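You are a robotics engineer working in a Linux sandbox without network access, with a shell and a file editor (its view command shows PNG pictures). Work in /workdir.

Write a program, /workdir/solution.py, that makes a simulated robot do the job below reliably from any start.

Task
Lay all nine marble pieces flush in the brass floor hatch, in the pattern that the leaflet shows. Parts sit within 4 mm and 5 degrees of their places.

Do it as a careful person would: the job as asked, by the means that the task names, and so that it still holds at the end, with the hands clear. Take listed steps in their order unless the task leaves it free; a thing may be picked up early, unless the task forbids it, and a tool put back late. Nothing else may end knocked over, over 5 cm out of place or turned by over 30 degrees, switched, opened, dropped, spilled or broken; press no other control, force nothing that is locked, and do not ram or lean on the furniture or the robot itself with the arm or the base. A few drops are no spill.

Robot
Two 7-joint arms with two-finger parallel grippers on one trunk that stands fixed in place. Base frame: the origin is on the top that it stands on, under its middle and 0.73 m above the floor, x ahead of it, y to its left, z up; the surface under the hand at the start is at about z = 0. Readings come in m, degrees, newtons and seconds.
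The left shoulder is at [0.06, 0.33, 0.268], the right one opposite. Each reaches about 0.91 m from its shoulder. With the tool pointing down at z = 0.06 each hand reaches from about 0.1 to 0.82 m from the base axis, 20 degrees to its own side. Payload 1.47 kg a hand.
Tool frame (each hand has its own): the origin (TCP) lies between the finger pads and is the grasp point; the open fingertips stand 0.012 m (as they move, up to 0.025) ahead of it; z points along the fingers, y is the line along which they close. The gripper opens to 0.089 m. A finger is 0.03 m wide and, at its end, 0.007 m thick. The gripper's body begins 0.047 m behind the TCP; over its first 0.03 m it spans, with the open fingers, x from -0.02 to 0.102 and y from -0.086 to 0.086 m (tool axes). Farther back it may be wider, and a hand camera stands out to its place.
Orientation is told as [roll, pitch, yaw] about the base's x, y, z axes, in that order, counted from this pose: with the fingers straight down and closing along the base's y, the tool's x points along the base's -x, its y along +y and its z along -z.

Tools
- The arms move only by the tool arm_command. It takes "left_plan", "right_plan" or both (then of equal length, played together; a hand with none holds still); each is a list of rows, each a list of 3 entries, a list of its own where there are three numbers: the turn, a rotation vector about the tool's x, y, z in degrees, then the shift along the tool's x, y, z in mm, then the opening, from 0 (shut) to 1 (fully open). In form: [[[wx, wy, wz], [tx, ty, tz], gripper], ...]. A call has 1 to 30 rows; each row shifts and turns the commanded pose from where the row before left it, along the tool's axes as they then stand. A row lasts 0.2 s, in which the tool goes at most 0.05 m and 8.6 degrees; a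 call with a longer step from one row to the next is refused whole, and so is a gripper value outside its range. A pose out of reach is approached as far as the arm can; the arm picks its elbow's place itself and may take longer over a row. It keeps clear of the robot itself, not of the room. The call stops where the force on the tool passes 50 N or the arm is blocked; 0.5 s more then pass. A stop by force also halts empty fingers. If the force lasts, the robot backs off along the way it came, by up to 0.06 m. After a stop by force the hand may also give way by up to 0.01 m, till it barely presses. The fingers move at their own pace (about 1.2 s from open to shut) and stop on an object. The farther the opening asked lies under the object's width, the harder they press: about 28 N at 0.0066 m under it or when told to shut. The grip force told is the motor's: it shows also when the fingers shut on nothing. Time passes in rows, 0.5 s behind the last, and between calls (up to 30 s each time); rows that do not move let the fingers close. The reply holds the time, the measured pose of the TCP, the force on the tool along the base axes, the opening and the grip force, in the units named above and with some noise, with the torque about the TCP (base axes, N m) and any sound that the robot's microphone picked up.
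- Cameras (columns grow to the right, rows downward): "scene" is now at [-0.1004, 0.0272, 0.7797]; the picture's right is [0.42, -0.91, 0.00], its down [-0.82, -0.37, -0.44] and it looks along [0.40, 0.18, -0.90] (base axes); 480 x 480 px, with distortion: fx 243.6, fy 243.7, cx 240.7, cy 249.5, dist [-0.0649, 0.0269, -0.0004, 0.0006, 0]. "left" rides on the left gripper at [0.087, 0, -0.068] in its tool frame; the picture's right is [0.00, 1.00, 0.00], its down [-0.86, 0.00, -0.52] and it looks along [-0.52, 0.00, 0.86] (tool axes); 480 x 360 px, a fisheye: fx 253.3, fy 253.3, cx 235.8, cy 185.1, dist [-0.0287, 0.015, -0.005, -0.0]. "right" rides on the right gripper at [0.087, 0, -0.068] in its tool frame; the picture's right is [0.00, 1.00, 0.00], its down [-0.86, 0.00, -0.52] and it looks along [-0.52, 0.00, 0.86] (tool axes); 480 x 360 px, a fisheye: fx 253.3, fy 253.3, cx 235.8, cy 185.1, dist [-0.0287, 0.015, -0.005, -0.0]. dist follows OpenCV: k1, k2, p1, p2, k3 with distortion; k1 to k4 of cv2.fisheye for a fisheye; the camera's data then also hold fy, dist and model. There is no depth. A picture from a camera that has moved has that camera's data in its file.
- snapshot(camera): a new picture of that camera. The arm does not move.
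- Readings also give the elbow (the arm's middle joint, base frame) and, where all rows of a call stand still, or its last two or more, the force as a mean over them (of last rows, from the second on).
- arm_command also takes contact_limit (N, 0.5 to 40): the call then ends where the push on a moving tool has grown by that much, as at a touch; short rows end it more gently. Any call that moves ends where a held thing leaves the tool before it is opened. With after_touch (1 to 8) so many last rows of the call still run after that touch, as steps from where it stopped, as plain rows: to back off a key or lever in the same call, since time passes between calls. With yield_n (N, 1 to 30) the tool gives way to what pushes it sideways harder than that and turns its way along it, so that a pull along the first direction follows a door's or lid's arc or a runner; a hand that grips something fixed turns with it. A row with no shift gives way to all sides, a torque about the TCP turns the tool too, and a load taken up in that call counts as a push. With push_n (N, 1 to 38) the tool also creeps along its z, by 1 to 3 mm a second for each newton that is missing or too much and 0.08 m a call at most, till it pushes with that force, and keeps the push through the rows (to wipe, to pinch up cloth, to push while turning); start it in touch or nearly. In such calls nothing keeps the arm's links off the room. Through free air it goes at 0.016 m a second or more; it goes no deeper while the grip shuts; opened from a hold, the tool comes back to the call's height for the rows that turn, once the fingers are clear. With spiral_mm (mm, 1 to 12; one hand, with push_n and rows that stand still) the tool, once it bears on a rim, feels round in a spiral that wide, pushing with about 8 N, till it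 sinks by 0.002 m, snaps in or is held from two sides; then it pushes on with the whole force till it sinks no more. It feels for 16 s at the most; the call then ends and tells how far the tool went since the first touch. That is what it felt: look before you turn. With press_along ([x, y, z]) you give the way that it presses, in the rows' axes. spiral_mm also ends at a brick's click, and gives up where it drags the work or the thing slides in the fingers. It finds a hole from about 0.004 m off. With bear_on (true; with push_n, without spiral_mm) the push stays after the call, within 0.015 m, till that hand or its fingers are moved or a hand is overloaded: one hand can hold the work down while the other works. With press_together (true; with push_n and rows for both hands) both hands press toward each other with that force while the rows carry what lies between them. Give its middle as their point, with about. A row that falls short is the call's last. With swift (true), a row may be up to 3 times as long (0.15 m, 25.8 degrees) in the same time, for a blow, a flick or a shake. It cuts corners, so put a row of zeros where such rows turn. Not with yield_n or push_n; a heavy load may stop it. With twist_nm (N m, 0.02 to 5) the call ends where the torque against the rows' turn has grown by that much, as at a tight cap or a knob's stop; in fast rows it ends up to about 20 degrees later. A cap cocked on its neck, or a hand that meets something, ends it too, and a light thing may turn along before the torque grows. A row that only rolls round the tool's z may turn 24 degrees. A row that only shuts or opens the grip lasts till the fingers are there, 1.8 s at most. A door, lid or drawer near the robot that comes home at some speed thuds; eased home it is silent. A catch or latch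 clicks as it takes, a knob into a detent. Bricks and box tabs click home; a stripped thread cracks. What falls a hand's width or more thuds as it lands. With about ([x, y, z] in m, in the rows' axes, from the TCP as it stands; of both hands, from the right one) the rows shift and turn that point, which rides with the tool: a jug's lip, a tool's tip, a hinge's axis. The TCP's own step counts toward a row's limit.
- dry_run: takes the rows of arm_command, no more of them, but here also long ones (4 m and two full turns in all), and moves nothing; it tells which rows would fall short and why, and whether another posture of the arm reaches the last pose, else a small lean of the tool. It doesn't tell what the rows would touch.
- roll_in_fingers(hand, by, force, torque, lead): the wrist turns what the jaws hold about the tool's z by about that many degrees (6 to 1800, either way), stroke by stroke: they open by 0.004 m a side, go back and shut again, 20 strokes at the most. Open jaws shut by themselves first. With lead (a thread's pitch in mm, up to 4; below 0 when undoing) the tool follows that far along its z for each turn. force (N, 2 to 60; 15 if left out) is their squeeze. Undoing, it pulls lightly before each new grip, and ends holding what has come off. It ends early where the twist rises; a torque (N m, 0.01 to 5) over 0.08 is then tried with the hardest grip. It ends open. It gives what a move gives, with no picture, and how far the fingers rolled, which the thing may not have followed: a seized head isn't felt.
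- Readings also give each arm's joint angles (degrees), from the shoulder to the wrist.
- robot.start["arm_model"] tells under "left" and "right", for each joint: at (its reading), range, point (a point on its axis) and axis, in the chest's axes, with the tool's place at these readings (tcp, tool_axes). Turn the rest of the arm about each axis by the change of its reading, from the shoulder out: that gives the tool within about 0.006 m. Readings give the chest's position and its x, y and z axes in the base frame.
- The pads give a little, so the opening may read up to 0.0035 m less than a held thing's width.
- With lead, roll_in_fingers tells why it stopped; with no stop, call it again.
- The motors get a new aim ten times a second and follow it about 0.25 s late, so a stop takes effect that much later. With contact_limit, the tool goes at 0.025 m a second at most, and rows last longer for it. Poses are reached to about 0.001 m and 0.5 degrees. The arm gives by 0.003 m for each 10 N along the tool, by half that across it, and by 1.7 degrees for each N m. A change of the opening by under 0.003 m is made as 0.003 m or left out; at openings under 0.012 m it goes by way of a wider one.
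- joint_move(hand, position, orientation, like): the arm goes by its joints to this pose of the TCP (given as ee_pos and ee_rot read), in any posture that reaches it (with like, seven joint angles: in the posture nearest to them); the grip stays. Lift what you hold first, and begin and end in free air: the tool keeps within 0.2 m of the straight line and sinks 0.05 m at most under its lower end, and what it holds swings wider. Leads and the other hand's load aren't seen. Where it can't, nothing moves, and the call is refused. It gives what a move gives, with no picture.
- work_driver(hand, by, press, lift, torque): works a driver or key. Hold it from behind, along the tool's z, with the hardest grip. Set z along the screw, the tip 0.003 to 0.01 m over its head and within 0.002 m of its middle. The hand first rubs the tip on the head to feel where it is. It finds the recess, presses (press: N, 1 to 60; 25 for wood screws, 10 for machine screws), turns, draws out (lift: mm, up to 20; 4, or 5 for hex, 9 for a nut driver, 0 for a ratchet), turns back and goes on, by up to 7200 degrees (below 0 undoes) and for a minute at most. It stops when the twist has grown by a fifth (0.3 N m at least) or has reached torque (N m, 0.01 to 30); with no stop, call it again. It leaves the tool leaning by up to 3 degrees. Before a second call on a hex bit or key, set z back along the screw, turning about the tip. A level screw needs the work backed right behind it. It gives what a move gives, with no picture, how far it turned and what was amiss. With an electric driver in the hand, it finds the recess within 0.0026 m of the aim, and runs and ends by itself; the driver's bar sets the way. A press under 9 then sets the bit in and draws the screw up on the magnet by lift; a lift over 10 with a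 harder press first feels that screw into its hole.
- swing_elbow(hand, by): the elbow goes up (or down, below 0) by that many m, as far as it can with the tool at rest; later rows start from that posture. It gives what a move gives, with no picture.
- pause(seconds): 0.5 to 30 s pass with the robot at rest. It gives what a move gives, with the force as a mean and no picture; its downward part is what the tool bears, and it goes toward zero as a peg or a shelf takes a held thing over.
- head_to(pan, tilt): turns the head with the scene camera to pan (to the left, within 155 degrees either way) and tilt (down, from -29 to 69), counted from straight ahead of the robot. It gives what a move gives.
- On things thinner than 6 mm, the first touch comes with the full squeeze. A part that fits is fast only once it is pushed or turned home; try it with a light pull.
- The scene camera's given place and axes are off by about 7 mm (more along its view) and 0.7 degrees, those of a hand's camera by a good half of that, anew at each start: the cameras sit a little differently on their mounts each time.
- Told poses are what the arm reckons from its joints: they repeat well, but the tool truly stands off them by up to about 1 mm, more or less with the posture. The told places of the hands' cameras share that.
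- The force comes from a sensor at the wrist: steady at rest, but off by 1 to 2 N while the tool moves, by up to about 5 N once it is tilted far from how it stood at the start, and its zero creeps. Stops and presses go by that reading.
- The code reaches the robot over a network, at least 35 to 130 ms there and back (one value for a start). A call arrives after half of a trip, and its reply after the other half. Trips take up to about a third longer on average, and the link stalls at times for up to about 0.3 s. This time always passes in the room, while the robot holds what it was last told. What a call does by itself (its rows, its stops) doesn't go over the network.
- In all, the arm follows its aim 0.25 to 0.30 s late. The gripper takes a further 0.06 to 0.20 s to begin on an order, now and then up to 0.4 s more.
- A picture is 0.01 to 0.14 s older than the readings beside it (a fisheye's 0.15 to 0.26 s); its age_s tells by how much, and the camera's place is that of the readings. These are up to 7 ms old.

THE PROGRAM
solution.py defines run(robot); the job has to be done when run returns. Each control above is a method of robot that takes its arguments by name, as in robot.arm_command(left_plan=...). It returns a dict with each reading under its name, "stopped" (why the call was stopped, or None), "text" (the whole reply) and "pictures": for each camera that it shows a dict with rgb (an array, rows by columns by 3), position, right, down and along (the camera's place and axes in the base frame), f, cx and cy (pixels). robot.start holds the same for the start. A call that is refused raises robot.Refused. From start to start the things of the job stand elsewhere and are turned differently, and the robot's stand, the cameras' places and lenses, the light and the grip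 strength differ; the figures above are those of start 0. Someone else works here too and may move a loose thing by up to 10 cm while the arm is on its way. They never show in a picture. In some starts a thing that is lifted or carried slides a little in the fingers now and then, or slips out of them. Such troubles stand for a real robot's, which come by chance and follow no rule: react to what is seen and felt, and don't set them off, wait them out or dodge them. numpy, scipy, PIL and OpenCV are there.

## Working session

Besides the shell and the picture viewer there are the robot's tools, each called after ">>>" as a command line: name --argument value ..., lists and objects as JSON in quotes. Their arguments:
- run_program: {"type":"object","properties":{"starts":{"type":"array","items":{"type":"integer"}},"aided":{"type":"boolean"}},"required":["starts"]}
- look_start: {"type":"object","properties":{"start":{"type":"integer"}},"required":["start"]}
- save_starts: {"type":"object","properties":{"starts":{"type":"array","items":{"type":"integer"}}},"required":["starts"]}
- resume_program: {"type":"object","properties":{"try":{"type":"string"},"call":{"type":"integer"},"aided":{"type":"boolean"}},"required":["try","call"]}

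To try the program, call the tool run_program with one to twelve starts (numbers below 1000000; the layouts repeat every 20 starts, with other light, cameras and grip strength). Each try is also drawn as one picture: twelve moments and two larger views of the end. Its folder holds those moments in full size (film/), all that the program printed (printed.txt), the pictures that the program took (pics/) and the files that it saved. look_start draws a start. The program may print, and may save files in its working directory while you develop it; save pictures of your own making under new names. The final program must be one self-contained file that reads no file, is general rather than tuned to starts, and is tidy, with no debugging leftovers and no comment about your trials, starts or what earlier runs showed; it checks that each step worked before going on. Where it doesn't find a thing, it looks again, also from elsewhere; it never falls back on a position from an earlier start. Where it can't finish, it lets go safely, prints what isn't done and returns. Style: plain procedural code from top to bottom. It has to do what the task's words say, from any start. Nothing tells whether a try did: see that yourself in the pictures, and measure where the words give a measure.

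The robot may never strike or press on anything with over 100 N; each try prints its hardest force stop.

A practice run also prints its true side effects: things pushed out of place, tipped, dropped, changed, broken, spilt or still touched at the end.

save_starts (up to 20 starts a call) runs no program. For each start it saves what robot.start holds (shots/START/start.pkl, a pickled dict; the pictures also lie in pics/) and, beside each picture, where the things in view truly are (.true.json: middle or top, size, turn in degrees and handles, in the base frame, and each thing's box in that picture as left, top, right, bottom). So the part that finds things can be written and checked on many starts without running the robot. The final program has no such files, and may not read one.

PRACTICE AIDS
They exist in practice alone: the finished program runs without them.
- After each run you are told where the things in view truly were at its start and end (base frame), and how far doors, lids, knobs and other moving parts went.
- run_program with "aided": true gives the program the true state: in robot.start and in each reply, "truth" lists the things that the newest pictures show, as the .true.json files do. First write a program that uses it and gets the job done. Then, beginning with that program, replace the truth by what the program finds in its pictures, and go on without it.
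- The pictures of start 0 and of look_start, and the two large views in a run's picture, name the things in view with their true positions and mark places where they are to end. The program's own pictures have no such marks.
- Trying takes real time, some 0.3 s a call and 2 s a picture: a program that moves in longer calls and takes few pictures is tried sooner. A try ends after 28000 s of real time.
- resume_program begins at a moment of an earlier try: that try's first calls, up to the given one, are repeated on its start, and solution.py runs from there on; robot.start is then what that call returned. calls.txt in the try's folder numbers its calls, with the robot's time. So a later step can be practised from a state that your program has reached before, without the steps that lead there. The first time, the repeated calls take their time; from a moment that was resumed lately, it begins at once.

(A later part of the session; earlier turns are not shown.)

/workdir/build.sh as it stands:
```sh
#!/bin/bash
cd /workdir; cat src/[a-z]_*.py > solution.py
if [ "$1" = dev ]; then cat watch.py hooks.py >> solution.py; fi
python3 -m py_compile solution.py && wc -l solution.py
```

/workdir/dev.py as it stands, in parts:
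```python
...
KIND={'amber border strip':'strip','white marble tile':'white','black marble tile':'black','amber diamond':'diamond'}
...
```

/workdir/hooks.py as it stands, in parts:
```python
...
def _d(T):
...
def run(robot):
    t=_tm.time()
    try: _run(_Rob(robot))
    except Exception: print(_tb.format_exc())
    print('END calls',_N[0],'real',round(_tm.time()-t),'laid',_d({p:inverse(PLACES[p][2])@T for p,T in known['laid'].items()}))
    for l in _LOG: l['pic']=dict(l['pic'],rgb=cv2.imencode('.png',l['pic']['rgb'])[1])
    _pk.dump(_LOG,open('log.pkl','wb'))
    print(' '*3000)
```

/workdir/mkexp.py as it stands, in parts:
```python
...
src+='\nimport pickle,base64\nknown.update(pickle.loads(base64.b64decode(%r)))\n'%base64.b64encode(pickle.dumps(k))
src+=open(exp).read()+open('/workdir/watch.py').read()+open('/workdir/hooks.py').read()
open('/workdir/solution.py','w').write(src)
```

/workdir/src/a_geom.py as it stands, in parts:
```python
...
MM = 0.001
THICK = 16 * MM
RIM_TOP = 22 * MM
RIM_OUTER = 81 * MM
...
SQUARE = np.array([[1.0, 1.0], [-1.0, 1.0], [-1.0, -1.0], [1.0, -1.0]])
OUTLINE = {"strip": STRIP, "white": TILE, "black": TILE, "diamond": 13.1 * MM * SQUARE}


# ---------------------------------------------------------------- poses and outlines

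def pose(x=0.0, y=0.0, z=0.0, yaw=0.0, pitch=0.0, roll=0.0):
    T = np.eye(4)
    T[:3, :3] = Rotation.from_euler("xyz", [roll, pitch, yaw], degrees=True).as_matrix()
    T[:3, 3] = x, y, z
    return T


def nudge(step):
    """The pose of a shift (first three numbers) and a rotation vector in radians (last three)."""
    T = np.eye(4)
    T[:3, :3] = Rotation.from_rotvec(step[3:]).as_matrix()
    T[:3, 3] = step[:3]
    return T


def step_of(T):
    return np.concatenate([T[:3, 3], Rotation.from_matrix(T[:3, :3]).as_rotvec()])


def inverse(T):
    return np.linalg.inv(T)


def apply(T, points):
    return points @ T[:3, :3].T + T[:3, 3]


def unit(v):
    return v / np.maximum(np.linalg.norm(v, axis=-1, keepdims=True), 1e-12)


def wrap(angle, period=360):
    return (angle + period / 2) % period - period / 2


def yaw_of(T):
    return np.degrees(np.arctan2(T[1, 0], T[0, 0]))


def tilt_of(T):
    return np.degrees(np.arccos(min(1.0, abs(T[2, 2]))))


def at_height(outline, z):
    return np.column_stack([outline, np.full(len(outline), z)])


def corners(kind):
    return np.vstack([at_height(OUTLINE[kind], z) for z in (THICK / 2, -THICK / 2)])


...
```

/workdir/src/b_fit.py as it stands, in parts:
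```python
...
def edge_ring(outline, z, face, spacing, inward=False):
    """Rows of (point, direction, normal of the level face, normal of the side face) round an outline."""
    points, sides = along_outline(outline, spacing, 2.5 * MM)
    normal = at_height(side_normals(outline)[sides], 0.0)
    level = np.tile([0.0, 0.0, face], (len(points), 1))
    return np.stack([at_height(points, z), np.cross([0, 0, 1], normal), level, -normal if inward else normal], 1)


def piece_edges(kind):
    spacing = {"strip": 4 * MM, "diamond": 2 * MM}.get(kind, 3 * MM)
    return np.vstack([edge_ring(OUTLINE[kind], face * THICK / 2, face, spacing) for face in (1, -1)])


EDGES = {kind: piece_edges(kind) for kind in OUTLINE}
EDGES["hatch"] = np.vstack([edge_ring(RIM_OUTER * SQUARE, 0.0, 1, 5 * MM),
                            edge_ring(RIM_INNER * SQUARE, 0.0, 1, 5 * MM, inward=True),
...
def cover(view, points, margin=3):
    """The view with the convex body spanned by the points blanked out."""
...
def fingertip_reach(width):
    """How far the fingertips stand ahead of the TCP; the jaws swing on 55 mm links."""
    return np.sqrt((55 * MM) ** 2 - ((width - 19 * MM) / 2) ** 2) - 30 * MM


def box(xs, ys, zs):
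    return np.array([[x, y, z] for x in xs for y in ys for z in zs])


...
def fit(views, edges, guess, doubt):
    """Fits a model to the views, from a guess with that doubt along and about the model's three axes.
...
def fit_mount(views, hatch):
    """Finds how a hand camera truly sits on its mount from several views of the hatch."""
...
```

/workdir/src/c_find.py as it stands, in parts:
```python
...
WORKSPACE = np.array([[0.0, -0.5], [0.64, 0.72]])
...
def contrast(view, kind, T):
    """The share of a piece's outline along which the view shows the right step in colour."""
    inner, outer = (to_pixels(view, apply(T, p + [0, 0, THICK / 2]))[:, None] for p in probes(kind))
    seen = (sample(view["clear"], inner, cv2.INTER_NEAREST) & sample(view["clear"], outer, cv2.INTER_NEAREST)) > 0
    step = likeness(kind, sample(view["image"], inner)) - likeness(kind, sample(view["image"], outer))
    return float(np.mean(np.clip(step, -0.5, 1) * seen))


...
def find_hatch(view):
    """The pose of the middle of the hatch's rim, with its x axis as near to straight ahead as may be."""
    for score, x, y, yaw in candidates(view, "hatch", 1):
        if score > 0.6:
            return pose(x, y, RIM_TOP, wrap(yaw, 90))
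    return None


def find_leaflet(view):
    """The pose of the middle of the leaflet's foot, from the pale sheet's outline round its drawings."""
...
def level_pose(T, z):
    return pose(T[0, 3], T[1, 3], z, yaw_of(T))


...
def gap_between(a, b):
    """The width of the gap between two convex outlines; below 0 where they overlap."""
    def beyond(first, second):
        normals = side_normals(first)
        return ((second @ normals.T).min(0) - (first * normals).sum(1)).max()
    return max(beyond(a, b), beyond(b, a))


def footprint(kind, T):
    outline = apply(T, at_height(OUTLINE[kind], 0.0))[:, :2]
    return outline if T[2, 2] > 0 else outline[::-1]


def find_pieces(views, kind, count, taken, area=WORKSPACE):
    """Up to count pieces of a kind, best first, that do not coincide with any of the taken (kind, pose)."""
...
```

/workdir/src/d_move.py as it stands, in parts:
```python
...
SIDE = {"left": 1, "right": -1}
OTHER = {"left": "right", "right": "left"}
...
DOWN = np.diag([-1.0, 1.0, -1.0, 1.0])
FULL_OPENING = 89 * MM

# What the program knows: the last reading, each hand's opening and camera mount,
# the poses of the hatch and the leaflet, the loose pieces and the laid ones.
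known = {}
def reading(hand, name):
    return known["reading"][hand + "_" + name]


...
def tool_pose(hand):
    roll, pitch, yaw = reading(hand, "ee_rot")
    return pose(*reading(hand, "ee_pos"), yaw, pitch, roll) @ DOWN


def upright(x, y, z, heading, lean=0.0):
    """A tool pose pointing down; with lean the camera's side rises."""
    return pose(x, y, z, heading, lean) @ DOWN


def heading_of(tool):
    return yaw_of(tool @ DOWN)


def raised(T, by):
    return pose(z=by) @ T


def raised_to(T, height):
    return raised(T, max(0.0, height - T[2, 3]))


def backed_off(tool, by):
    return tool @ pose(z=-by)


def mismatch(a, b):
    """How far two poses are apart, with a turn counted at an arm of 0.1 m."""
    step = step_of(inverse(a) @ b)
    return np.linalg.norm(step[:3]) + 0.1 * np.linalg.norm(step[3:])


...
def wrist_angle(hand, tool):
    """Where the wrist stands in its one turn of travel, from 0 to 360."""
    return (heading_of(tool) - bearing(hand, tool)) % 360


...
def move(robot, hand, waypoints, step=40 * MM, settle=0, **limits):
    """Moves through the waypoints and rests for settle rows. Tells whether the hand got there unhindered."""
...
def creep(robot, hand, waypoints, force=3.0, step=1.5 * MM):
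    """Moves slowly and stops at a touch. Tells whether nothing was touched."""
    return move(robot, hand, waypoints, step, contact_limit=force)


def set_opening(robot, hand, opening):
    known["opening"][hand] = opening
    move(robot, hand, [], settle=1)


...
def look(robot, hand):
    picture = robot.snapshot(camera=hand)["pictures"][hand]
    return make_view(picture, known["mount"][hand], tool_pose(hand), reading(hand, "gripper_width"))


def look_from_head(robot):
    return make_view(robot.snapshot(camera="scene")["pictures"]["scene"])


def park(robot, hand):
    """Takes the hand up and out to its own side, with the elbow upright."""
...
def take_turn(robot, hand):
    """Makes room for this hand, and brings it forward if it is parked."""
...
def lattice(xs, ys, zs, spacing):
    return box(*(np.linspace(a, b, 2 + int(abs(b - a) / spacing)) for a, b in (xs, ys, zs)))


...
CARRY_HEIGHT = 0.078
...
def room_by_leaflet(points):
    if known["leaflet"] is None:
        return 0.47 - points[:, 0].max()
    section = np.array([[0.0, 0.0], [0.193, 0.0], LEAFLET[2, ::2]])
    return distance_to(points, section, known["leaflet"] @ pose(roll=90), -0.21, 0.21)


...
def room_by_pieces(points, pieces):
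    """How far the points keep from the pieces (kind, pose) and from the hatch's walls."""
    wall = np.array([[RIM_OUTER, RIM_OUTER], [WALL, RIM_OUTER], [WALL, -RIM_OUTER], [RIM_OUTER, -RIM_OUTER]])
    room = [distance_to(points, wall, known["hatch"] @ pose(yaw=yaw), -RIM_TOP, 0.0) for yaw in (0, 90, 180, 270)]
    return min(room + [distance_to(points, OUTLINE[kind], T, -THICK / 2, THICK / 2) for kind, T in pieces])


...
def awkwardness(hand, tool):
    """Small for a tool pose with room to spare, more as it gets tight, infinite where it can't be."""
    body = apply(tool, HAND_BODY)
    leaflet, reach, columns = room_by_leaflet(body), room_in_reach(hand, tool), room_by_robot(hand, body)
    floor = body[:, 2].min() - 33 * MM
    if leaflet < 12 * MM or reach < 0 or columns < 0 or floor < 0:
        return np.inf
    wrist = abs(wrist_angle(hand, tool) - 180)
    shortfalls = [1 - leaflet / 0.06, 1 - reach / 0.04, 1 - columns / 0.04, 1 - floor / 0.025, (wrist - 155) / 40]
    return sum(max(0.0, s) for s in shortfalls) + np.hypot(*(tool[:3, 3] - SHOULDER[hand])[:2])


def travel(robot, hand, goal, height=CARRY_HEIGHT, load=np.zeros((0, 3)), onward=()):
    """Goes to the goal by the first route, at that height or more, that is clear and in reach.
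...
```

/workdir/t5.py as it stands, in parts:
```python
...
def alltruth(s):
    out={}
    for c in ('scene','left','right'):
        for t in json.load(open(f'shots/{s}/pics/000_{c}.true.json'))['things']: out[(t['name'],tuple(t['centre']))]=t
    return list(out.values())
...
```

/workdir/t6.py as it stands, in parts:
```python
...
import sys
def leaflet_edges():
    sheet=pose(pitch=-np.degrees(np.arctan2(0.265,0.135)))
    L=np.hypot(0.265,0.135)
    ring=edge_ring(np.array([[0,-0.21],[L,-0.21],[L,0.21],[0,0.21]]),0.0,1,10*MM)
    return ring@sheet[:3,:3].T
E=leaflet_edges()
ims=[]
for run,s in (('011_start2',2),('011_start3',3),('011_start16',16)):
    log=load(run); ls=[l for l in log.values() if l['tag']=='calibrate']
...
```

View /workdir/v/a.png

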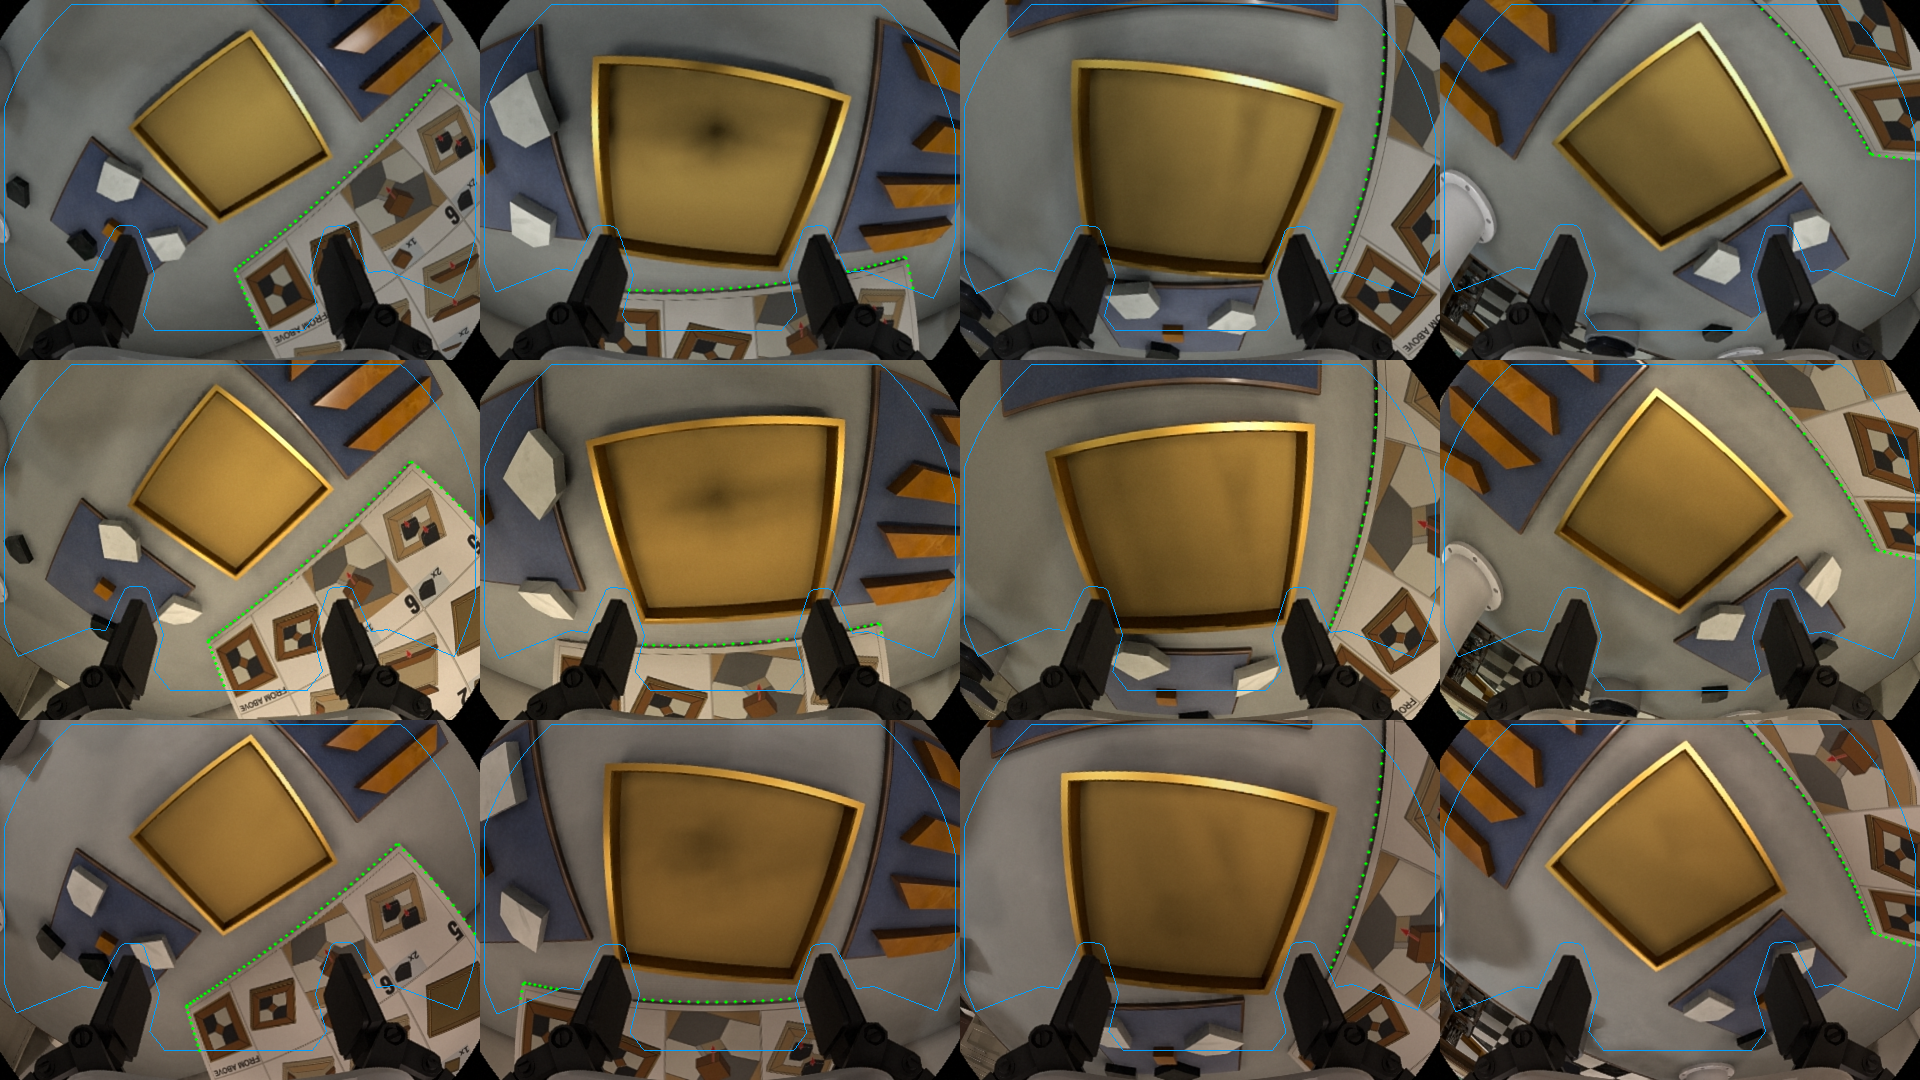

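```bash
cd /workdir; mkdir -p old; cp src/*.py old/
python3 - <<'E'
import re
p='src/a_geom.py'; s=open(p).read()
s=s.replace('''"diamond": 13.1 * MM * SQUARE}
''','''"diamond": 13.1 * MM * SQUARE}
# The leaflet is a tent; this is its printed side, from the middle of its foot.
LEAFLET = np.array([[0.0, 0.21, 0.0], [0.0, -0.21, 0.0], [0.135, -0.21, 0.265], [0.135, 0.21, 0.265]])
''')
s=s.replace('''EDGES = {kind: piece_edges(kind) for kind in OUTLINE}
''','''def leaflet_edges():
    sheet = pose(pitch=-np.degrees(np.arctan2(LEAFLET[2, 2], LEAFLET[2, 0])))[:3, :3]
    return edge_ring((LEAFLET @ sheet)[:, :2], 0.0, 1, 10 * MM) @ sheet.T


EDGES = {kind: piece_edges(kind) for kind in OUTLINE}
EDGES["leaflet"] = leaflet_edges()
''')
open(p,'w').write(s)
p='src/c_find.py'; s=open(p).read()
s=re.sub(r'LEAFLET = np.array.*\n','',s)
open(p,'w').write(s)
p='src/d_move.py'; s=open(p).read()
s=s.replace('''    if known["leaflet"] is None:
        return 0.47 - points[:, 0].max()
''','')
s=s.replace("if leaflet < 12 * MM or reach","if leaflet < 5 * MM or reach")
s=s.replace('''# What the program knows: the last reading, each hand's opening and camera mount,
# the poses of the hatch and the leaflet, the loose pieces and the laid ones.''','''# What the program knows: the last reading, the busy hand, each hand's opening and camera mount, the poses
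# of the hatch and the leaflet, the loose pieces, the filled places, false finds, and tool poses that failed.''')
open(p,'w').write(s)
E
cat > src/e_survey.py <<'E'


# ---------------------------------------------------------------- getting to know the table

# The leaflet's steps: the kind of piece and its places in the hatch's frame.
STEPS = [("strip", [pose(62.5 * MM, 0, -THICK / 2, 90), pose(-62.5 * MM, 0, -THICK / 2, -90)]),
         ("strip", [pose(0, 62.5 * MM, -THICK / 2, 180), pose(0, -62.5 * MM, -THICK / 2, 0)]),
         ("white", [pose(25 * MM, -25 * MM, -THICK / 2, -90), pose(-25 * MM, 25 * MM, -THICK / 2, 90)]),
         ("black", [pose(25 * MM, 25 * MM, -THICK / 2, 0), pose(-25 * MM, -25 * MM, -THICK / 2, 180)]),
         ("diamond", [pose(0, 0, -THICK / 2, 45)])]
PLACES = [(step, kind, T) for step, (kind, poses) in enumerate(STEPS) for T in poses]
HATCH_DOUBT = [1.5 * MM, 1.5 * MM, 0.7 * MM, 0.1, 0.1, 0.5]


def in_hatch(T):
    """The base frame's pose of a pose in the hatch's frame."""
    return level_pose(known["hatch"], RIM_TOP) @ T


def laid_pieces(but=None):
    return [(PLACES[place][1], in_hatch(PLACES[place][2])) for place in known["laid"] if place != but]


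def missing(kind):
    """How many pieces of the kind are neither laid nor known to lie somewhere."""
    return sum(k == kind for _, k, _ in PLACES) - sum(k == kind for k, _ in laid_pieces() + known["loose"])


def spot_hatch(robot):
    """Finds the hatch and the leaflet with the head camera, turning the head if need be."""
    for pan, tilt in ((20, 62), (40, 55), (0, 55), (-25, 55), (15, 40)):
        known["reading"] = robot.head_to(pan=pan, tilt=tilt)
        view = look_from_head(robot)
        hatch, leaflet = find_hatch(view), find_leaflet(view)
        if hatch is not None:
            known["hatch"] = hatch
            known["leaflet"] = pose(hatch[0, 3] + 0.15, hatch[1, 3]) if leaflet is None else leaflet
            if leaflet is not None:
                break
    return known["hatch"] is not None


def follow_hatch(view):
    """Measures the hatch anew, searching the whole view if it has been moved. Tells whether it was seen."""
    T, support = fit([view], EDGES["hatch"], known["hatch"], HATCH_DOUBT)
    if support < 0.6:
        guess = find_hatch(view)
        if guess is None:
            return False
        guess = guess @ pose(yaw=90 * round(wrap(yaw_of(known["hatch"]) - yaw_of(guess)) / 90))
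        T, support = fit([view], EDGES["hatch"], guess, [4 * MM, 4 * MM, 3 * MM, 0.1, 0.1, 2])
    if support > 0.5:
        known["hatch"] = level_pose(T, T[2, 3])
    return support > 0.5


def measure_leaflet(views):
    guesses = [known["leaflet"] @ pose(x, y) for x in np.arange(-0.06, 0.061, 0.015) for y in (-0.03, 0, 0.03)]
    T, support = max((fit(views, EDGES["leaflet"], guess, [8 * MM, 10 * MM, 0, 0, 0, 3]) for guess in guesses),
                     key=support_of)
    if support > 0.55:
        known["leaflet"] = T


def calibrate(robot, hand):
    """Measures the hand camera's mount on the hatch. Tells whether the views then agree."""
    take_turn(robot, hand)
    known["mount"][hand], views = np.eye(4), []
    for heading, height in ((45, 0.2), (0, 0.1), (90, 0.09), (135, 0.15)):
        x, y, _ = known["hatch"][:3, 3]
        if travel(robot, hand, upright(x, y, height, SIDE[hand] * heading), height):
            views.append(look(robot, hand))
            if len(views) == 1 and not follow_hatch(views[0]):
                return False
    result = fit_mount(views, level_pose(known["hatch"], RIM_TOP))
    if result is None:
        return False
    mount, hatch = result
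    views = [dict(view, pose=view["pose"] @ mount) for view in views]
    known["mount"][hand], known["hatch"] = mount, level_pose(hatch, RIM_TOP)
    measure_leaflet(views)
    fits = [fit([view], EDGES["hatch"], hatch, HATCH_DOUBT)[0] for view in views]
    return max(np.hypot(*(T - hatch)[:2, 3]) for T in fits) < 1.5 * MM


def around(T, radius=0.16):
    return T[:2, 3] + np.array([[-radius], [radius]])


def note_pieces(views, area=WORKSPACE):
    """Adds the missing pieces that the views show to the loose ones."""
    for kind in OUTLINE:
        if missing(kind) > 0:
            found = find_pieces(views, kind, missing(kind), laid_pieces() + known["loose"] + known["ghosts"], area)
            known["loose"] += [(kind, T) for T in found]


def look_from(robot, hand, stations):
    """Views from those of the stations that the hand can get to."""
    take_turn(robot, hand)
    known["opening"][hand] = FULL_OPENING
    return [look(robot, hand) for station in stations if travel(robot, hand, station, min(0.2, station[2, 3]))]


def survey(robot, hand, shift=0.0):
    """Looks over the hand's side of the table from three places."""
    side = SIDE[hand]
    stations = [upright(x + shift, known["hatch"][1, 3] + side * (out - 2 * shift), 0.26, side * 90, 20)
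                for x, out in ((0.33, 0.17), (0.27, 0.3), (0.33, 0.43))]
    note_pieces(look_from(robot, hand, stations))


def look_around(robot, hand, T):
    """Looks at the table round a pose from two sides."""
    x, y = np.clip(T[0, 3], 0.24, known["leaflet"][0, 3] - 0.06), T[1, 3]
    stations = [upright(x, y, 0.17, SIDE[hand] * heading) for heading in (135, 45)]
    note_pieces(look_from(robot, hand, stations), around(T))


def search(robot, kind):
    """Looks for the missing pieces of a kind from more and more places, beginning under the busy hand."""
    busy = known["busy"]
    for T in (tool_pose(busy), known["hatch"]):
        if missing(kind) > 0:
            look_around(robot, busy, T)
    for shift in (0.0, 0.05, -0.05):
        for hand in (known["busy"], OTHER[known["busy"]]):
            if missing(kind) > 0:
                survey(robot, hand, shift)
    if missing(kind) > 0:
        known["ghosts"] = []
        park(robot, known["busy"])
        note_pieces([look_from_head(robot)])
E
cat > src/f_handle.py <<'E'


# ---------------------------------------------------------------- choosing a piece and a grasp

WIDTH = {kind: np.ptp(outline[:, 1]) for kind, outline in OUTLINE.items()}
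JAW_PLAY = 10 * MM


def grasp_pose(kind, turn, offset=0.0, lean=0.0):
    """The tool's pose in a piece's frame. The fingertips take only the top of the piece, so that
    its lower part can enter the hatch; a leaning tool takes it deeper."""
    depth = 9 * MM if lean == 0 else 12 * MM
    tip = THICK / 2 - depth + 15 * MM * abs(np.sin(np.radians(lean)))
    return pose(yaw=turn) @ pose(offset, 0, tip, 0, lean) @ pose(z=fingertip_reach(WIDTH[kind])) @ DOWN


def finger_points(kind):
    """The room that the fingers need beside a piece, as points in the tool frame."""
    half, tip = WIDTH[kind] / 2, fingertip_reach(WIDTH[kind])
    pad = lattice((-15 * MM, 15 * MM), (half + MM, half + JAW_PLAY / 2 + 8 * MM), (tip, tip - 24 * MM), 6 * MM)
    return np.vstack([pad, pad * [1, -1, 1]])


def trouble(hand, tool):
    """The awkwardness of a tool pose, and more for each time that it has failed."""
    return awkwardness(hand, tool) + 3 * sum(h == hand and mismatch(T, tool) < 20 * MM for h, T in known["failed"])


def spins(kind):
    """The turns that leave a kind's outline as it is."""
    return [pose(yaw=turn) for turn in ((0, 90, 180, 270) if kind == "diamond" else (0,))]


def others_than(index):
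    return laid_pieces() + known["loose"][:index] + known["loose"][index + 1:]


def grasps_of(kind, T, others, leans):
    """The grasps on a piece that have room for the fingers, as (cost, grasp)."""
    turns = (0, 180) if kind == "strip" else (0, 90, 180, 270)
    offsets = (0, 0.015, -0.015, 0.03, -0.03) if kind == "strip" else (0,)
    grasps = []
    for turn in turns:
        for offset in offsets:
            for lean in leans:
                grasp = grasp_pose(kind, turn, offset, lean)
                room = room_by_pieces(apply(T @ grasp, finger_points(kind)), others)
                if room > 0:
                    cost = 2 * max(0.0, 1 - room / (5 * MM)) + 60 * abs(offset) + abs(lean) / 30 + tilt_of(T) / 100
                    grasps.append((cost, grasp))
    return grasps


def hatch_footprint():
    return apply(known["hatch"], at_height(RIM_OUTER * SQUARE, 0.0))[:, :2]


def best_plan(indices, places):
    """The best way to take one of the loose pieces to one of the places, as (piece, hand, grasp, place).

    A piece that can't go straight there is first fetched to a better spot; its place is then None.
    """
    plans = []
    for index in indices:
        kind, T = known["loose"][index]
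        for leans in ((0,), (15, -15, 30, 45)):
            for cost, grasp in grasps_of(kind, T, others_than(index), leans):
                for hand in SIDE:
                    pick = cost + trouble(hand, T @ grasp) + 0.3 * (hand != known["busy"])
                    plans.append((pick + 8, index, hand, grasp, None))
                    for place in places if pick < np.inf and leans == (0,) else ():
                        put = min(trouble(hand, in_hatch(PLACES[place][2] @ S @ grasp)) for S in spins(kind))
                        plans.append((pick + put + 100 * (PLACES[place][1] != kind), index, hand, grasp, place))
    best = min(plans, key=lambda plan: plan[0], default=(np.inf,))
    return best[1:] if best[0] < np.inf else None


# ---------------------------------------------------------------- picking

def sight_piece(views, index):
    """Measures a loose piece anew. Tells whether it still lies where it was thought to."""
    kind, before = known["loose"][index]
    T, support = fit_piece(views[-1:], kind, before, any_way_round=len(views) == 1)
    if support < 0.6 or contrast(views[-1], kind, T) < 0.3:
        del known["loose"][index]
        note_pieces(views[-1:], around(before))
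        if missing(kind) > 0:
            known["ghosts"].append((kind, before))
        return False
    T = fit_piece(views, kind, T)[0] if len(views) > 1 else T
    known["loose"][index] = (kind, T)
    return mismatch(level_pose(before, 0.0), level_pose(T, 0.0)) < 25 * MM


def at_rest(T):
    """The pose of a flat piece with its height set to that of the table's or a board's top, if it is near."""
    z = min((THICK / 2, THICK), key=lambda level: abs(level - T[2, 3]))
    return level_pose(T, z) if tilt_of(T) < 0.5 and abs(z - T[2, 3]) < 3 * MM else T


def holding(hand, kind):
    return known["opening"][hand] < WIDTH[kind] and abs(reading(hand, "gripper_width") - WIDTH[kind] + MM) < 4 * MM


def viewpoint(hand, tool, number):
    """The poses to look from on the way to a grasp: from either side of the piece, then from close by."""
    distance, swing = ((0.11, 30), (0.07, -30), (0.04, 0))[number]
    wrist = wrist_angle(hand, tool)
    swung = backed_off(tool, distance) @ pose(yaw=wrist - np.clip(wrist + swing, 0, 360))
    return swung if awkwardness(hand, swung) < np.inf else backed_off(tool, distance)


def pick(robot, hand, index, grasp):
    """Takes a piece that the hand hovers over. Gives its pose in the tool frame, or None."""
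    kind, views = known["loose"][index][0], []
    for number in range(3):
        if number > 0:
            move(robot, hand, [viewpoint(hand, known["loose"][index][1] @ grasp, number)], settle=1)
        views.append(look(robot, hand))
        if not sight_piece(views, index):
            return None
    tool = at_rest(known["loose"][index][1]) @ grasp
    if creep(robot, hand, [backed_off(tool, 14 * MM)], 4, 15 * MM):
        creep(robot, hand, [tool])
    if mismatch(tool_pose(hand), tool) < 4 * MM:
        set_opening(robot, hand, WIDTH[kind] - 12 * MM)
        if holding(hand, kind):
            slide = step_of(inverse(tool) @ tool_pose(hand)) * [1, 0, 1, 0, 1, 0]
            del known["loose"][index]
            move(robot, hand, [backed_off(tool, 12 * MM)], step=6 * MM)
            return inverse(grasp @ nudge(slide))
        set_opening(robot, hand, WIDTH[kind] + JAW_PLAY)
    move(robot, hand, [backed_off(tool_pose(hand), 45 * MM)])
    return None


def sight_held(view, kind, held):
    """Measures how the piece sits in the fingers, where it may have slid or pivoted. None if it isn't seen."""
    tool, axes = view["tool"], np.abs(held[:3, :3].T)
    best = (None, 0.45)
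    for slide, pivot, roll, bonus in ((0.5 * MM, 0.5, 0.4, 0.0), (4 * MM, 6, 2, -0.05)):
        doubt = np.concatenate([axes @ [slide, 0.7 * MM, slide], axes @ [roll, pivot, 0.5]])
        T, support = fit([view], EDGES[kind], tool @ held, doubt)
        seen = inverse(tool) @ T
        if support + bonus > best[1] and seen[2, 3] > held[2, 3] - 3 * MM:
            best = (seen, support + bonus)
    return best[0]


def let_go(robot, hand, kind):
    """Opens just so far that the piece slides down between the pads, and withdraws."""
    set_opening(robot, hand, WIDTH[kind] + 2.5 * MM)
    set_opening(robot, hand, WIDTH[kind] + 8 * MM)
    move(robot, hand, [backed_off(tool_pose(hand), 22 * MM)], step=11 * MM)


def put_down(robot, hand, kind, held):
    """Lowers the held piece onto whatever lies under it and lets go."""
    tool = tool_pose(hand)
    if creep(robot, hand, [raised(tool, THICK + 6 * MM - (tool @ held)[2, 3])], 2.5, 4 * MM):
        creep(robot, hand, [raised(tool, THICK / 2 - 2 * MM - (tool @ held)[2, 3])], 2.5)
    if holding(hand, kind):
        known["loose"].append((kind, tool_pose(hand) @ held))
    let_go(robot, hand, kind)


def set_aside(robot, hand, kind, held):
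    """Puts the held piece down on the nearest free spot where it is easy to take upright."""
    now = tool_pose(hand) @ held
    things = [footprint(k, T) for k, T in known["loose"]] + [hatch_footprint()]
    spots = []
    for x in np.arange(0.18, 0.45, 0.015):
        for y in known["hatch"][1, 3] + np.arange(-0.36, 0.36, 0.015):
            for yaw in (yaw_of(now), yaw_of(now) + wrap(90 - yaw_of(now), 180)):
                T = pose(x, y, THICK, yaw)
                room = min(gap_between(footprint(kind, T), other) for other in things)
                if room > 22 * MM:
                    ease = min(awkwardness(h, T @ grasp_pose(kind, turn)) for h in SIDE for turn in (0, 180))
                    cost = ease + awkwardness(hand, T @ inverse(held)) + 3 * mismatch(now, T) - 10 * min(room, 0.04)
                    spots.append((cost, T @ inverse(held)))
    for _, tool in sorted(spots, key=lambda spot: spot[0])[:40:4]:
        if travel(robot, hand, raised(tool, 30 * MM), tool[2, 3] + 40 * MM, apply(held, corners(kind)), [tool]):
            break
        if not holding(hand, kind):
            return
    put_down(robot, hand, kind, held)


# ---------------------------------------------------------------- laying

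# How far toward the middle of the hatch the pieces of each step enter, where there is room for that.
ENTRY_MARGIN = MM * np.array([2.0, 0.0, 2.5, 0.0, 0.0])
# Where a push on a piece's inner faces ends, in the piece's frame; x points back from the face.
PUSH_ENDS = {"strip": [pose(0, 11 * MM, 0, 90)],
             "white": [pose(-22.5 * MM, 2 * MM, 0, 180), pose(2 * MM, -22.5 * MM, 0, -90)],
             "black": [pose(-13.5 * MM, -13.5 * MM, 0, -135)], "diamond": []}
SHUT_TIPS = lattice((-15 * MM, 15 * MM), (-7 * MM, 7 * MM), (fingertip_reach(0.0), 0.0), 5 * MM)


def inward(T, by):
    return pose(*(-by * unit(T[:2, 3]))) @ T


def align(robot, hand, kind, held, target):
    """Brings the held piece to hover over the target, a pose in the hatch's frame.

    Gives the piece's pose in the tool frame, or None where it can't be laid as it is held.
    """
    for attempt in range(6):
        tool = in_hatch(target) @ inverse(held)
        hover = raised(tool, THICK + 4 * MM)
        way = mismatch(hover, tool_pose(hand))
        if tilt_of(tool) > 8:
            return None
        if attempt > 0 and way < 3 * MM:
            return held
        if way > 35 * MM:
            arrived = travel(robot, hand, raised(hover, 16 * MM), CARRY_HEIGHT, apply(held, corners(kind)), [tool])
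        else:
            arrived = move(robot, hand, [raised(hover, 3 * MM), hover], 4 * MM, settle=1, contact_limit=4)
        if not arrived or not holding(hand, kind):
            return None
        view = look(robot, hand)
        held = sight_held(view, kind, held)
        if held is None or not follow_hatch(cover(view, apply(view["tool"] @ held, corners(kind)))):
            return None
    return None


def seat(robot, hand, kind, goal):
    """Lowers the held piece to the goal, giving way to what pushes it sideways. Tells whether it got there."""
    move(robot, hand, [raised_to(goal, tool_pose(hand)[2, 3] - MM)], settle=3)
    free = wrench(hand)
    creep(robot, hand, [goal])
    aim, felt, stalls = goal.copy(), np.zeros(6), 0
    for push in range(12):
        x, y, z = tool_pose(hand)[:3, 3]
        aim = pose(yaw=2 * felt[5]) @ aim
        aim[:3, 3] = x + 0.25 * MM * felt[0], y + 0.25 * MM * felt[1], max(goal[2, 3], z - (2.2 + 0.15 * push) * MM)
        move(robot, hand, [aim], 1.5 * MM, settle=3)
        felt, height = wrench(hand) - free, tool_pose(hand)[2, 3]
        sideways, tipping = np.linalg.norm(felt[:2]), np.linalg.norm(felt[3:5])
        stalls = stalls + 1 if height > z - 0.2 * MM else 0
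        if not holding(hand, kind) or tipping > 0.27 or felt[2] > 13:
            return False
        if height < goal[2, 3] + 1.2 * MM and felt[2] < 3.5 and sideways < 2.5 and tipping < 0.12:
            return True
        if stalls == 3:
            break
    return False


def fingertip(T, heading, height):
    """The tool's pose with its shut fingertips over a pose in the hatch's frame, that high over the rim."""
    x, y, _ = in_hatch(T)[:3, 3]
    return upright(x, y, RIM_TOP + height + fingertip_reach(0.0), heading)


def press_home(robot, hand, place):
    """Presses on a place with shut fingers. Tells whether a piece lies there level with the rim."""
    flush = fingertip(inward(PLACES[place][2], 2 * MM), heading_of(tool_pose(hand)), 0.0)
    set_opening(robot, hand, 0.0)
    creep(robot, hand, [raised(flush, 18 * MM), raised(flush, 8 * MM)], 4, 5 * MM)
    for force in (10, 22):
        creep(robot, hand, [raised(flush, -force * 0.35 * MM)], force)
        proud = tool_pose(hand)[2, 3] - flush[2, 3]
        if proud < 1.5 * MM:
            break
    move(robot, hand, [raised(flush, max(proud, 0.0) + 12 * MM)])
    return abs(proud) < 1.8 * MM


def snug(robot, hand, place):
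    """Pushes a piece in the hatch out against the rim or the border, wherever the fingertips fit beside it.

    Tells whether it got there.
    """
    _, kind, T = PLACES[place]
    for face in PUSH_ENDS[kind]:
        ways = []
        for turn, half in ((90, 7 * MM), (-90, 7 * MM), (0, 15 * MM), (180, 15 * MM)):
            heading = yaw_of(in_hatch(T @ face)) + turn
            start, end = (fingertip(T @ face @ pose(x=half + gap), heading, -7 * MM) for gap in (12 * MM, 0.0))
            if room_by_pieces(apply(start, SHUT_TIPS), laid_pieces(but=place)) > 2 * MM:
                ways.append((awkwardness(hand, end) + 5 * mismatch(start, tool_pose(hand)), start, end))
        cost, start, end = min(ways, key=lambda way: way[0], default=(np.inf, None, None))
        if cost == np.inf:
            continue
        known["opening"][hand] = 0.0
        over = raised(start, 19 * MM)
        if not travel(robot, hand, over, over[2, 3], onward=[start]):
            continue
        if creep(robot, hand, [start], 4, 3 * MM):
            creep(robot, hand, [end], 6)
        short = np.linalg.norm((tool_pose(hand) - end)[:3, 3])
        move(robot, hand, [pose(*(0.25 * (start - end)[:3, 3])) @ raised(tool_pose(hand), by) for by in (0.0, 19 * MM)])
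        if short > 4 * MM:
            return False
    return True


def lay(robot, hand, kind, held, place):
    """Brings the held piece into its place and lets go of it there, or else somewhere safe."""
    step, _, T = PLACES[place]
    entry = inward(T, ENTRY_MARGIN[step])
    spin = min(spins(kind), key=lambda S: trouble(hand, in_hatch(entry @ S) @ inverse(held)))
    tips = box([-15 * MM, 15 * MM], [-WIDTH[kind] / 2, WIDTH[kind] / 2], [fingertip_reach(WIDTH[kind])])
    for x, y in MM * np.array([(0, 0), (0, 0), (1.5, 0), (-1.5, 0), (0, 1.5), (0, -1.5)]):
        target = entry @ pose(x, y) @ spin
        seen = align(robot, hand, kind, held, target)
        if seen is None:
            break
        held = seen
        tool = in_hatch(target) @ inverse(held)
        lift = RIM_TOP + 1.5 * MM - apply(tool, tips)[:, 2].min()
        if lift > THICK - 3 * MM:
            break
        if seat(robot, hand, kind, raised(tool, lift)):
            let_go(robot, hand, kind)
        if not holding(hand, kind):
            break
        move(robot, hand, [raised_to(tool_pose(hand), tool[2, 3] + THICK + 8 * MM)], 5 * MM)
    if holding(hand, kind):
        known["failed"].append((hand, in_hatch(T @ spin) @ inverse(held)))
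        set_aside(robot, hand, kind, held)
        for other in known["laid"]:
            snug(robot, hand, other)
    elif np.hypot(*(tool_pose(hand) @ held - in_hatch(T))[:2, 3]) < 10 * MM:
        move(robot, hand, [raised_to(tool_pose(hand), 0.068)])
        if press_home(robot, hand, place) and snug(robot, hand, place):
            known["laid"].append(place)
E
cat > src/g_job.py <<'E'


# ---------------------------------------------------------------- the job

def get_ready(robot):
    """Finds the hatch, sets up both hand cameras and looks for the pieces. Tells whether the hatch was found."""
    for hand in SIDE:
        park(robot, hand)
    if not spot_hatch(robot):
        return False
    for hand in ("right", "left"):
        for _ in range(3):
            if calibrate(robot, hand):
                break
            park(robot, hand)
            spot_hatch(robot)
        survey(robot, hand)
    return True


def next_places():
    """The empty places of the leaflet's earliest unfinished step."""
    empty = [place for place in range(len(PLACES)) if place not in known["laid"]]
    return [place for place in empty if PLACES[place][0] == PLACES[empty[0]][0]]


def work_on(robot, places):
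    """One try at getting a piece into one of the places."""
    kind = PLACES[places[0]][1]
    if missing(kind) > 0:
        search(robot, kind)
    astray = [i for i, (k, T) in enumerate(known["loose"]) if gap_between(footprint(k, T), hatch_footprint()) < -3 * MM]
    wanted = astray or [i for i, (k, _) in enumerate(known["loose"]) if k == kind]
    plan = best_plan(wanted, places)
    if plan is None:
        return
    index, hand, grasp, place = plan
    kind, T = known["loose"][index]
    take_turn(robot, hand)
    known["opening"][hand] = WIDTH[kind] + JAW_PLAY
    if not travel(robot, hand, viewpoint(hand, T @ grasp, 0), 0.11, onward=[T @ grasp]):
        known["failed"].append((hand, T @ grasp))
        park(robot, hand)
        return
    held = pick(robot, hand, index, grasp)
    if held is None:
        known["failed"].append((hand, T @ grasp))
    elif place is None:
        set_aside(robot, hand, kind, held)
    else:
        lay(robot, hand, kind, held, place)


def inspect(robot):
    hand = known["busy"]
    x, y, _ = known["hatch"][:3, 3]
    look_from(robot, hand, [upright(x, y, 0.11, SIDE[hand] * heading) for heading in (135, 45)])


def run(robot):
    known.update(reading=robot.start, busy="left", hatch=None, leaflet=None, loose=[], laid=[], ghosts=[], failed=[],
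                 opening={hand: FULL_OPENING for hand in SIDE}, mount={hand: np.eye(4) for hand in SIDE})
    if get_ready(robot):
        for _ in range(16):
            if not next_places():
                break
            work_on(robot, next_places())
        inspect(robot)
    for hand in SIDE:
        park(robot, hand)
E
python3 - <<'E'
p='/workdir/hooks.py'; s=open(p).read()
s=s.replace("_d({p:inverse(PLACES[p][2])@T for p,T in known['laid'].items()})","known['laid']")
open(p,'w').write(s)
E
cat > watch.py <<'E'

_H=lambda:_d(inverse(in_hatch(np.eye(4)))@tool_pose(known['busy']))
_WATCH=[('spot_hatch',lambda:_d([known['hatch'],known['leaflet']])),('calibrate',lambda:_d([known['mount'],known['hatch'],known['leaflet']])),('note_pieces',lambda:_d(known['loose'])),
 ('sight_piece',lambda:_d(_PF[0])),('pick',None),('sight_held',None),('follow_hatch',lambda:_d(known['hatch'])),('best_plan',None),('lay',lambda:_d(known['laid'])),('set_aside',lambda:_d(known['loose'][-1:])),
 ('seat',None),('press_home',None),('snug',None),('search',None),('inspect',None),
 ('creep',lambda:_H()+' w%.4f'%reading(known['busy'],'gripper_width')+str(reading(known['busy'],'wrist_force'))),('work_on',lambda:'='*20)]
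_PF=[None]; _fp=fit_piece
def fit_piece(*a,**k):
    _PF[0]=_fp(*a,**k); return _PF[0]
_wr=wrench
def wrench(h):
    w=_wr(h); print('      w',_H(),np.round(w,2).tolist()); return w
E
./build.sh dev
cat > t7.py <<'E'
from t5 import *
for s in range(20):
    tr=alltruth(s)
    L=[t for t in tr if t['name']=='leaflet'][0]; H=[t for t in tr if t['name']=='floor hatch'][0]
    known.update(leaflet=pose(*L['centre'][:2],0,wrap(L['yaw']+90,180))@pose(x=-0.0965),hatch=pose(*H['centre'][:2],RIM_TOP,wrap(H['yaw'],90)),laid=[],failed=[],busy='left',
       loose=[(KIND[t['name']],pose(*t['centre'],t['yaw'])) for t in tr if t['name'] in KIND])
    out=[]; t0=time.time()
    while next_places():
        pl=next_places(); kind=PLACES[pl[0]][1]
        p=best_plan([i for i,(k,_) in enumerate(known['loose']) if k==kind],pl)
        if p is None: out.append(kind+':BLOCKED'+str([np.round(T[:2,3],3).tolist() for k,T in known['loose'] if k==kind])); i=[i for i,(k,_) in enumerate(known['loose']) if k==kind][0]; place=pl[0]
        else:
            i,h,g,place=p; known['busy']=h
            out.append(h[0]+(str(place) if place is not None else 'F(%d,%s)'%(tilt_of(g),np.round(known['loose'][i][1][:2,3],3).tolist()))+('+%d'%(1000*np.hypot(*g[:2,3])) if np.hypot(*g[:2,3])>0.002 and place is not None else ''))
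        del known['loose'][i]; known['laid'].append(pl[0] if place is None else place)
    print(s,' '.join(out),round(time.time()-t0,1))
E
python3 t7.py
```

```text
1304 solution.py
0 l1 l0 l2 l3 l5 l4 l7 l6 l8 0.5
1 l1 l0 l2 l3 l5 l4 l7 l6 l8 0.5
2 l1 l0 l3 l2 l5 l4 l7 l6 l8 0.5
3 l1 l0 l2 l3 l5 l4 l7 l6 l8 0.5
4 l1 l0 l3 l2 l5 l4 l7 l6 l8 0.5
5 l1 l0 l2 l3 l5 l4 l7 l6 l8 0.5
6 l1 l0 l2 l3 l5 l4 l7 l6 l8 0.5
7 l1 l0 l2 l3 l5 l4 l7 l6 l8 0.5
8 l1 l0 l2 lF(45,[0.181, 0.33]) l5 l4 l7 l6 l8 0.5
9 l1 l0 l2 lF(29,[0.214, 0.336]) l5 l4 l7 l6 l8 0.5
10 l1 l0 l3 l2 l5 l4 l7 l6 l8 0.6
11 l1 l0 l2 lF(29,[0.208, 0.345]) l5 l4 l7 l6 l8 0.5
12 l1 l0 l2 l3 l5 l4 l7 l6 l8 0.5
13 l1 l0 l2 l3+15 l5 l4 r7 rF(15,[0.217, -0.304]) r8 0.5
14 l1 l0 l2 l3 l5 l4 l7 rF(15,[0.178, -0.228]) r8 0.5
15 l1 l0 l2 l3 l5 l4 l7 l6 l8 0.5
16 l1 l0 l2 l3 l5 l4 l7 r6 r8 0.5
17 l1 l0 l2 l3 l5 l4 l7 l6 l8 0.5
18 l1 l0 l2 l3 l5 l4 l7 l6 l8 0.5
19 l1 l0 l2 lF(15,[0.198, 0.324]) l5 l4 l7 l6 l8 0.5
```

>>> run_program --starts '[16,3]' --aided true

```text
start 16: the program ran to its end; ended at 25 s after 19 calls; force stops 0; side effects: none; picture: runs/013_start16/film.png
truly, at the start (base frame, m): floor hatch middle [0.347, 0.068, 0.011], turned 173.0 degrees; amber border strip middle [0.231, 0.28, 0.016], turned -90.0 degrees; white marble tile middle [0.247, -0.106, 0.016], turned 6.0 degrees; amber border strip middle [0.287, 0.28, 0.016], turned 90.0 degrees; black marble tile middle [0.324, -0.224, 0.016], turned 48.0 degrees; amber border strip middle [0.343, 0.28, 0.016], turned -90.0 degrees; white marble tile middle [0.373, -0.118, 0.016], turned 56.0 degrees; amber border strip middle [0.399, 0.28, 0.016], turned -90.0 degrees; black marble tile middle [0.232, -0.254,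 0.016], turned -8.0 degrees; amber diamond middle [0.313, -0.159, 0.016], turned -84.0 degrees; leaflet middle [0.585, 0.011, 0.133], turned -90.0 degrees; blue parts board middle [0.313, -0.159, 0.004], turned -84.0 degrees; blue parts board middle [0.315, 0.28, 0.004], turned -90.0 degrees
truly, at the end (base frame, m): floor hatch middle [0.347, 0.068, 0.011], turned 173.0 degrees; amber border strip middle [0.231, 0.28, 0.016], turned -90.0 degrees; white marble tile middle [0.247, -0.106, 0.016], turned 6.0 degrees; amber border strip middle [0.287, 0.28, 0.016], turned 90.0 degrees; black marble tile middle [0.324, -0.224, 0.016], turned 48.0 degrees; amber border strip middle [0.343, 0.28, 0.016], turned -90.0 degrees; white marble tile middle [0.373, -0.118, 0.016], turned 56.0 degrees; amber border strip middle [0.399, 0.28, 0.016], turned -90.0 degrees; black marble tile middle [0.232, -0.254, 0.016], turned -8.0 degrees; amber diamond middle [0.313, -0.159, 0.016], turned -84.0 degrees; leaflet middle [0.585, 0.011, 0.133], turned -90.0 degrees; blue parts board middle [0.315, 0.28, 0.004], turned -90.0 degrees; blue parts board middle [0.313, -0.159, 0.004], turned -84.0 degrees; white linen tub middle [0.3, 0.695, 0.015], turned -90.0 degrees

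start 3: the program ran to its end; ended at 26 s after 19 calls; force stops 0; side effects: none; picture: runs/013_start3/film.png
truly, at the start (base frame, m): floor hatch middle [0.339, 0.179, 0.011], turned -86.0 degrees; amber border strip middle [0.224, 0.418, 0.016], turned -76.0 degrees; white marble tile middle [0.283, 0.041, 0.016], turned -142.0 degrees; amber border strip middle [0.287, 0.38, 0.016], turned 90.0 degrees; black marble tile middle [0.346, -0.155, 0.016], turned 17.0 degrees; amber border strip middle [0.343, 0.38, 0.016], turned -90.0 degrees; white marble tile middle [0.414, -0.005, 0.014], turned 93.0 degrees; amber border strip middle [0.399, 0.38, 0.016], turned -90.0 degrees; black marble tile middle [0.134, -0.136, 0.008], turned 49.0 degrees; amber diamond middle [0.305, -0.055, 0.016], turned -90.0 degrees; leaflet middle [0.579, 0.173, 0.133], turned -85.0 degrees; blue parts board middle [0.305, -0.055, 0.004], turned -90.0 degrees; blue parts board middle [0.315, 0.38, 0.004], turned -90.0 degrees
truly, at the end (base frame, m): floor hatch middle [0.339, 0.179, 0.011], turned -86.0 degrees; amber border strip middle [0.224, 0.418, 0.016], turned -76.0 degrees; white marble tile middle [0.283, 0.041, 0.016], turned -142.0 degrees; amber border strip middle [0.287, 0.38, 0.016], turned 90.0 degrees; black marble tile middle [0.346, -0.155, 0.016], turned 17.0 degrees; amber border strip middle [0.343, 0.38, 0.016], turned -90.0 degrees; white marble tile middle [0.414, -0.005, 0.014], turned 93.0 degrees; amber border strip middle [0.399, 0.38, 0.016], turned -90.0 degrees; black marble tile middle [0.134, -0.136, 0.008], turned 49.0 degrees; amber diamond middle [0.305, -0.055, 0.016], turned -90.0 degrees; leaflet middle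 [0.579, 0.173, 0.133], turned -85.0 degrees; blue parts board middle [0.315, 0.38, 0.004], turned -90.0 degrees; blue parts board middle [0.305, -0.055, 0.004], turned -90.0 degrees; yellow napkin middle [0.287, 0.792, 0.023], its own corners [[0.274, 0.802, 0.007], [0.323, 0.727, 0.005], [0.292, 0.756, 0.046], [0.3, 0.844, 0.005]], 15% lying open; white linen tub middle [0.3, 0.795, 0.015], turned -90.0 degrees
```

```bash
cd /workdir; ./p 013 16 | tail -30
```

```text
   #6 TRUTH [('hatch', (0.347, 0.068, 0.011), 173.0, 0), ('strip', (0.231, 0.28, 0.016), -90.0, 0), ('white', (0.247, -0.106, 0.016), 6.0, 0), ('strip', (0.287, 0.28, 0.016), 90.0, 0), ('bla
#6 spot_hatch () -> True ([358.0 62.0 22.0|y-9.0], [522.0 4.0 0.0|y0.0])
   #10 TRUTH [('leaflet', (0.585, 0.011, 0.133), -90.0, 0)]
#10 follow_hatch (view10) -> True [353.7 64.3 20.9|y-7.6]
Traceback (most recent call last):
  File "solution.py", line 1299, in run
    try: _run(_Rob(robot))
         ~~~~^^^^^^^^^^^^^
  File "solution.py", line 1223, in run
    if get_ready(robot):
       ~~~~~~~~~^^^^^^^
  File "solution.py", line 1173, in get_ready
    if calibrate(robot, hand):
       ~~~~~~~~~^^^^^^^^^^^^^
  File "solution.py", line 1287, in f
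    r=g(*a,**k)
  File "solution.py", line 777, in calibrate
    measure_leaflet(views)
    ~~~~~~~~~~~~~~~^^^^^^^
  File "solution.py", line 755, in measure_leaflet
    T, support = max((fit(views, EDGES["leaflet"], guess, [8 * MM, 10 * MM, 0, 0, 0, 3]) for guess in guesses),
                 ~~~^^^^^^^^^^^^^^^^^^^^^^^^^^^^^^^^^^^^^^^^^^^^^^^^^^^^^^^^^^^^^^^^^^^^^^^^^^^^^^^^^^^^^^^^^^^
  File "solution.py", line 755, in <genexpr>
    T, support = max((fit(views, EDGES["leaflet"], guess, [8 * MM, 10 * MM, 0, 0, 0, 3]) for guess in guesses),
                                 ~~~~~^^^^^^^^^^^
KeyError: 'leaflet'
END calls 19 real 25 laid []
```

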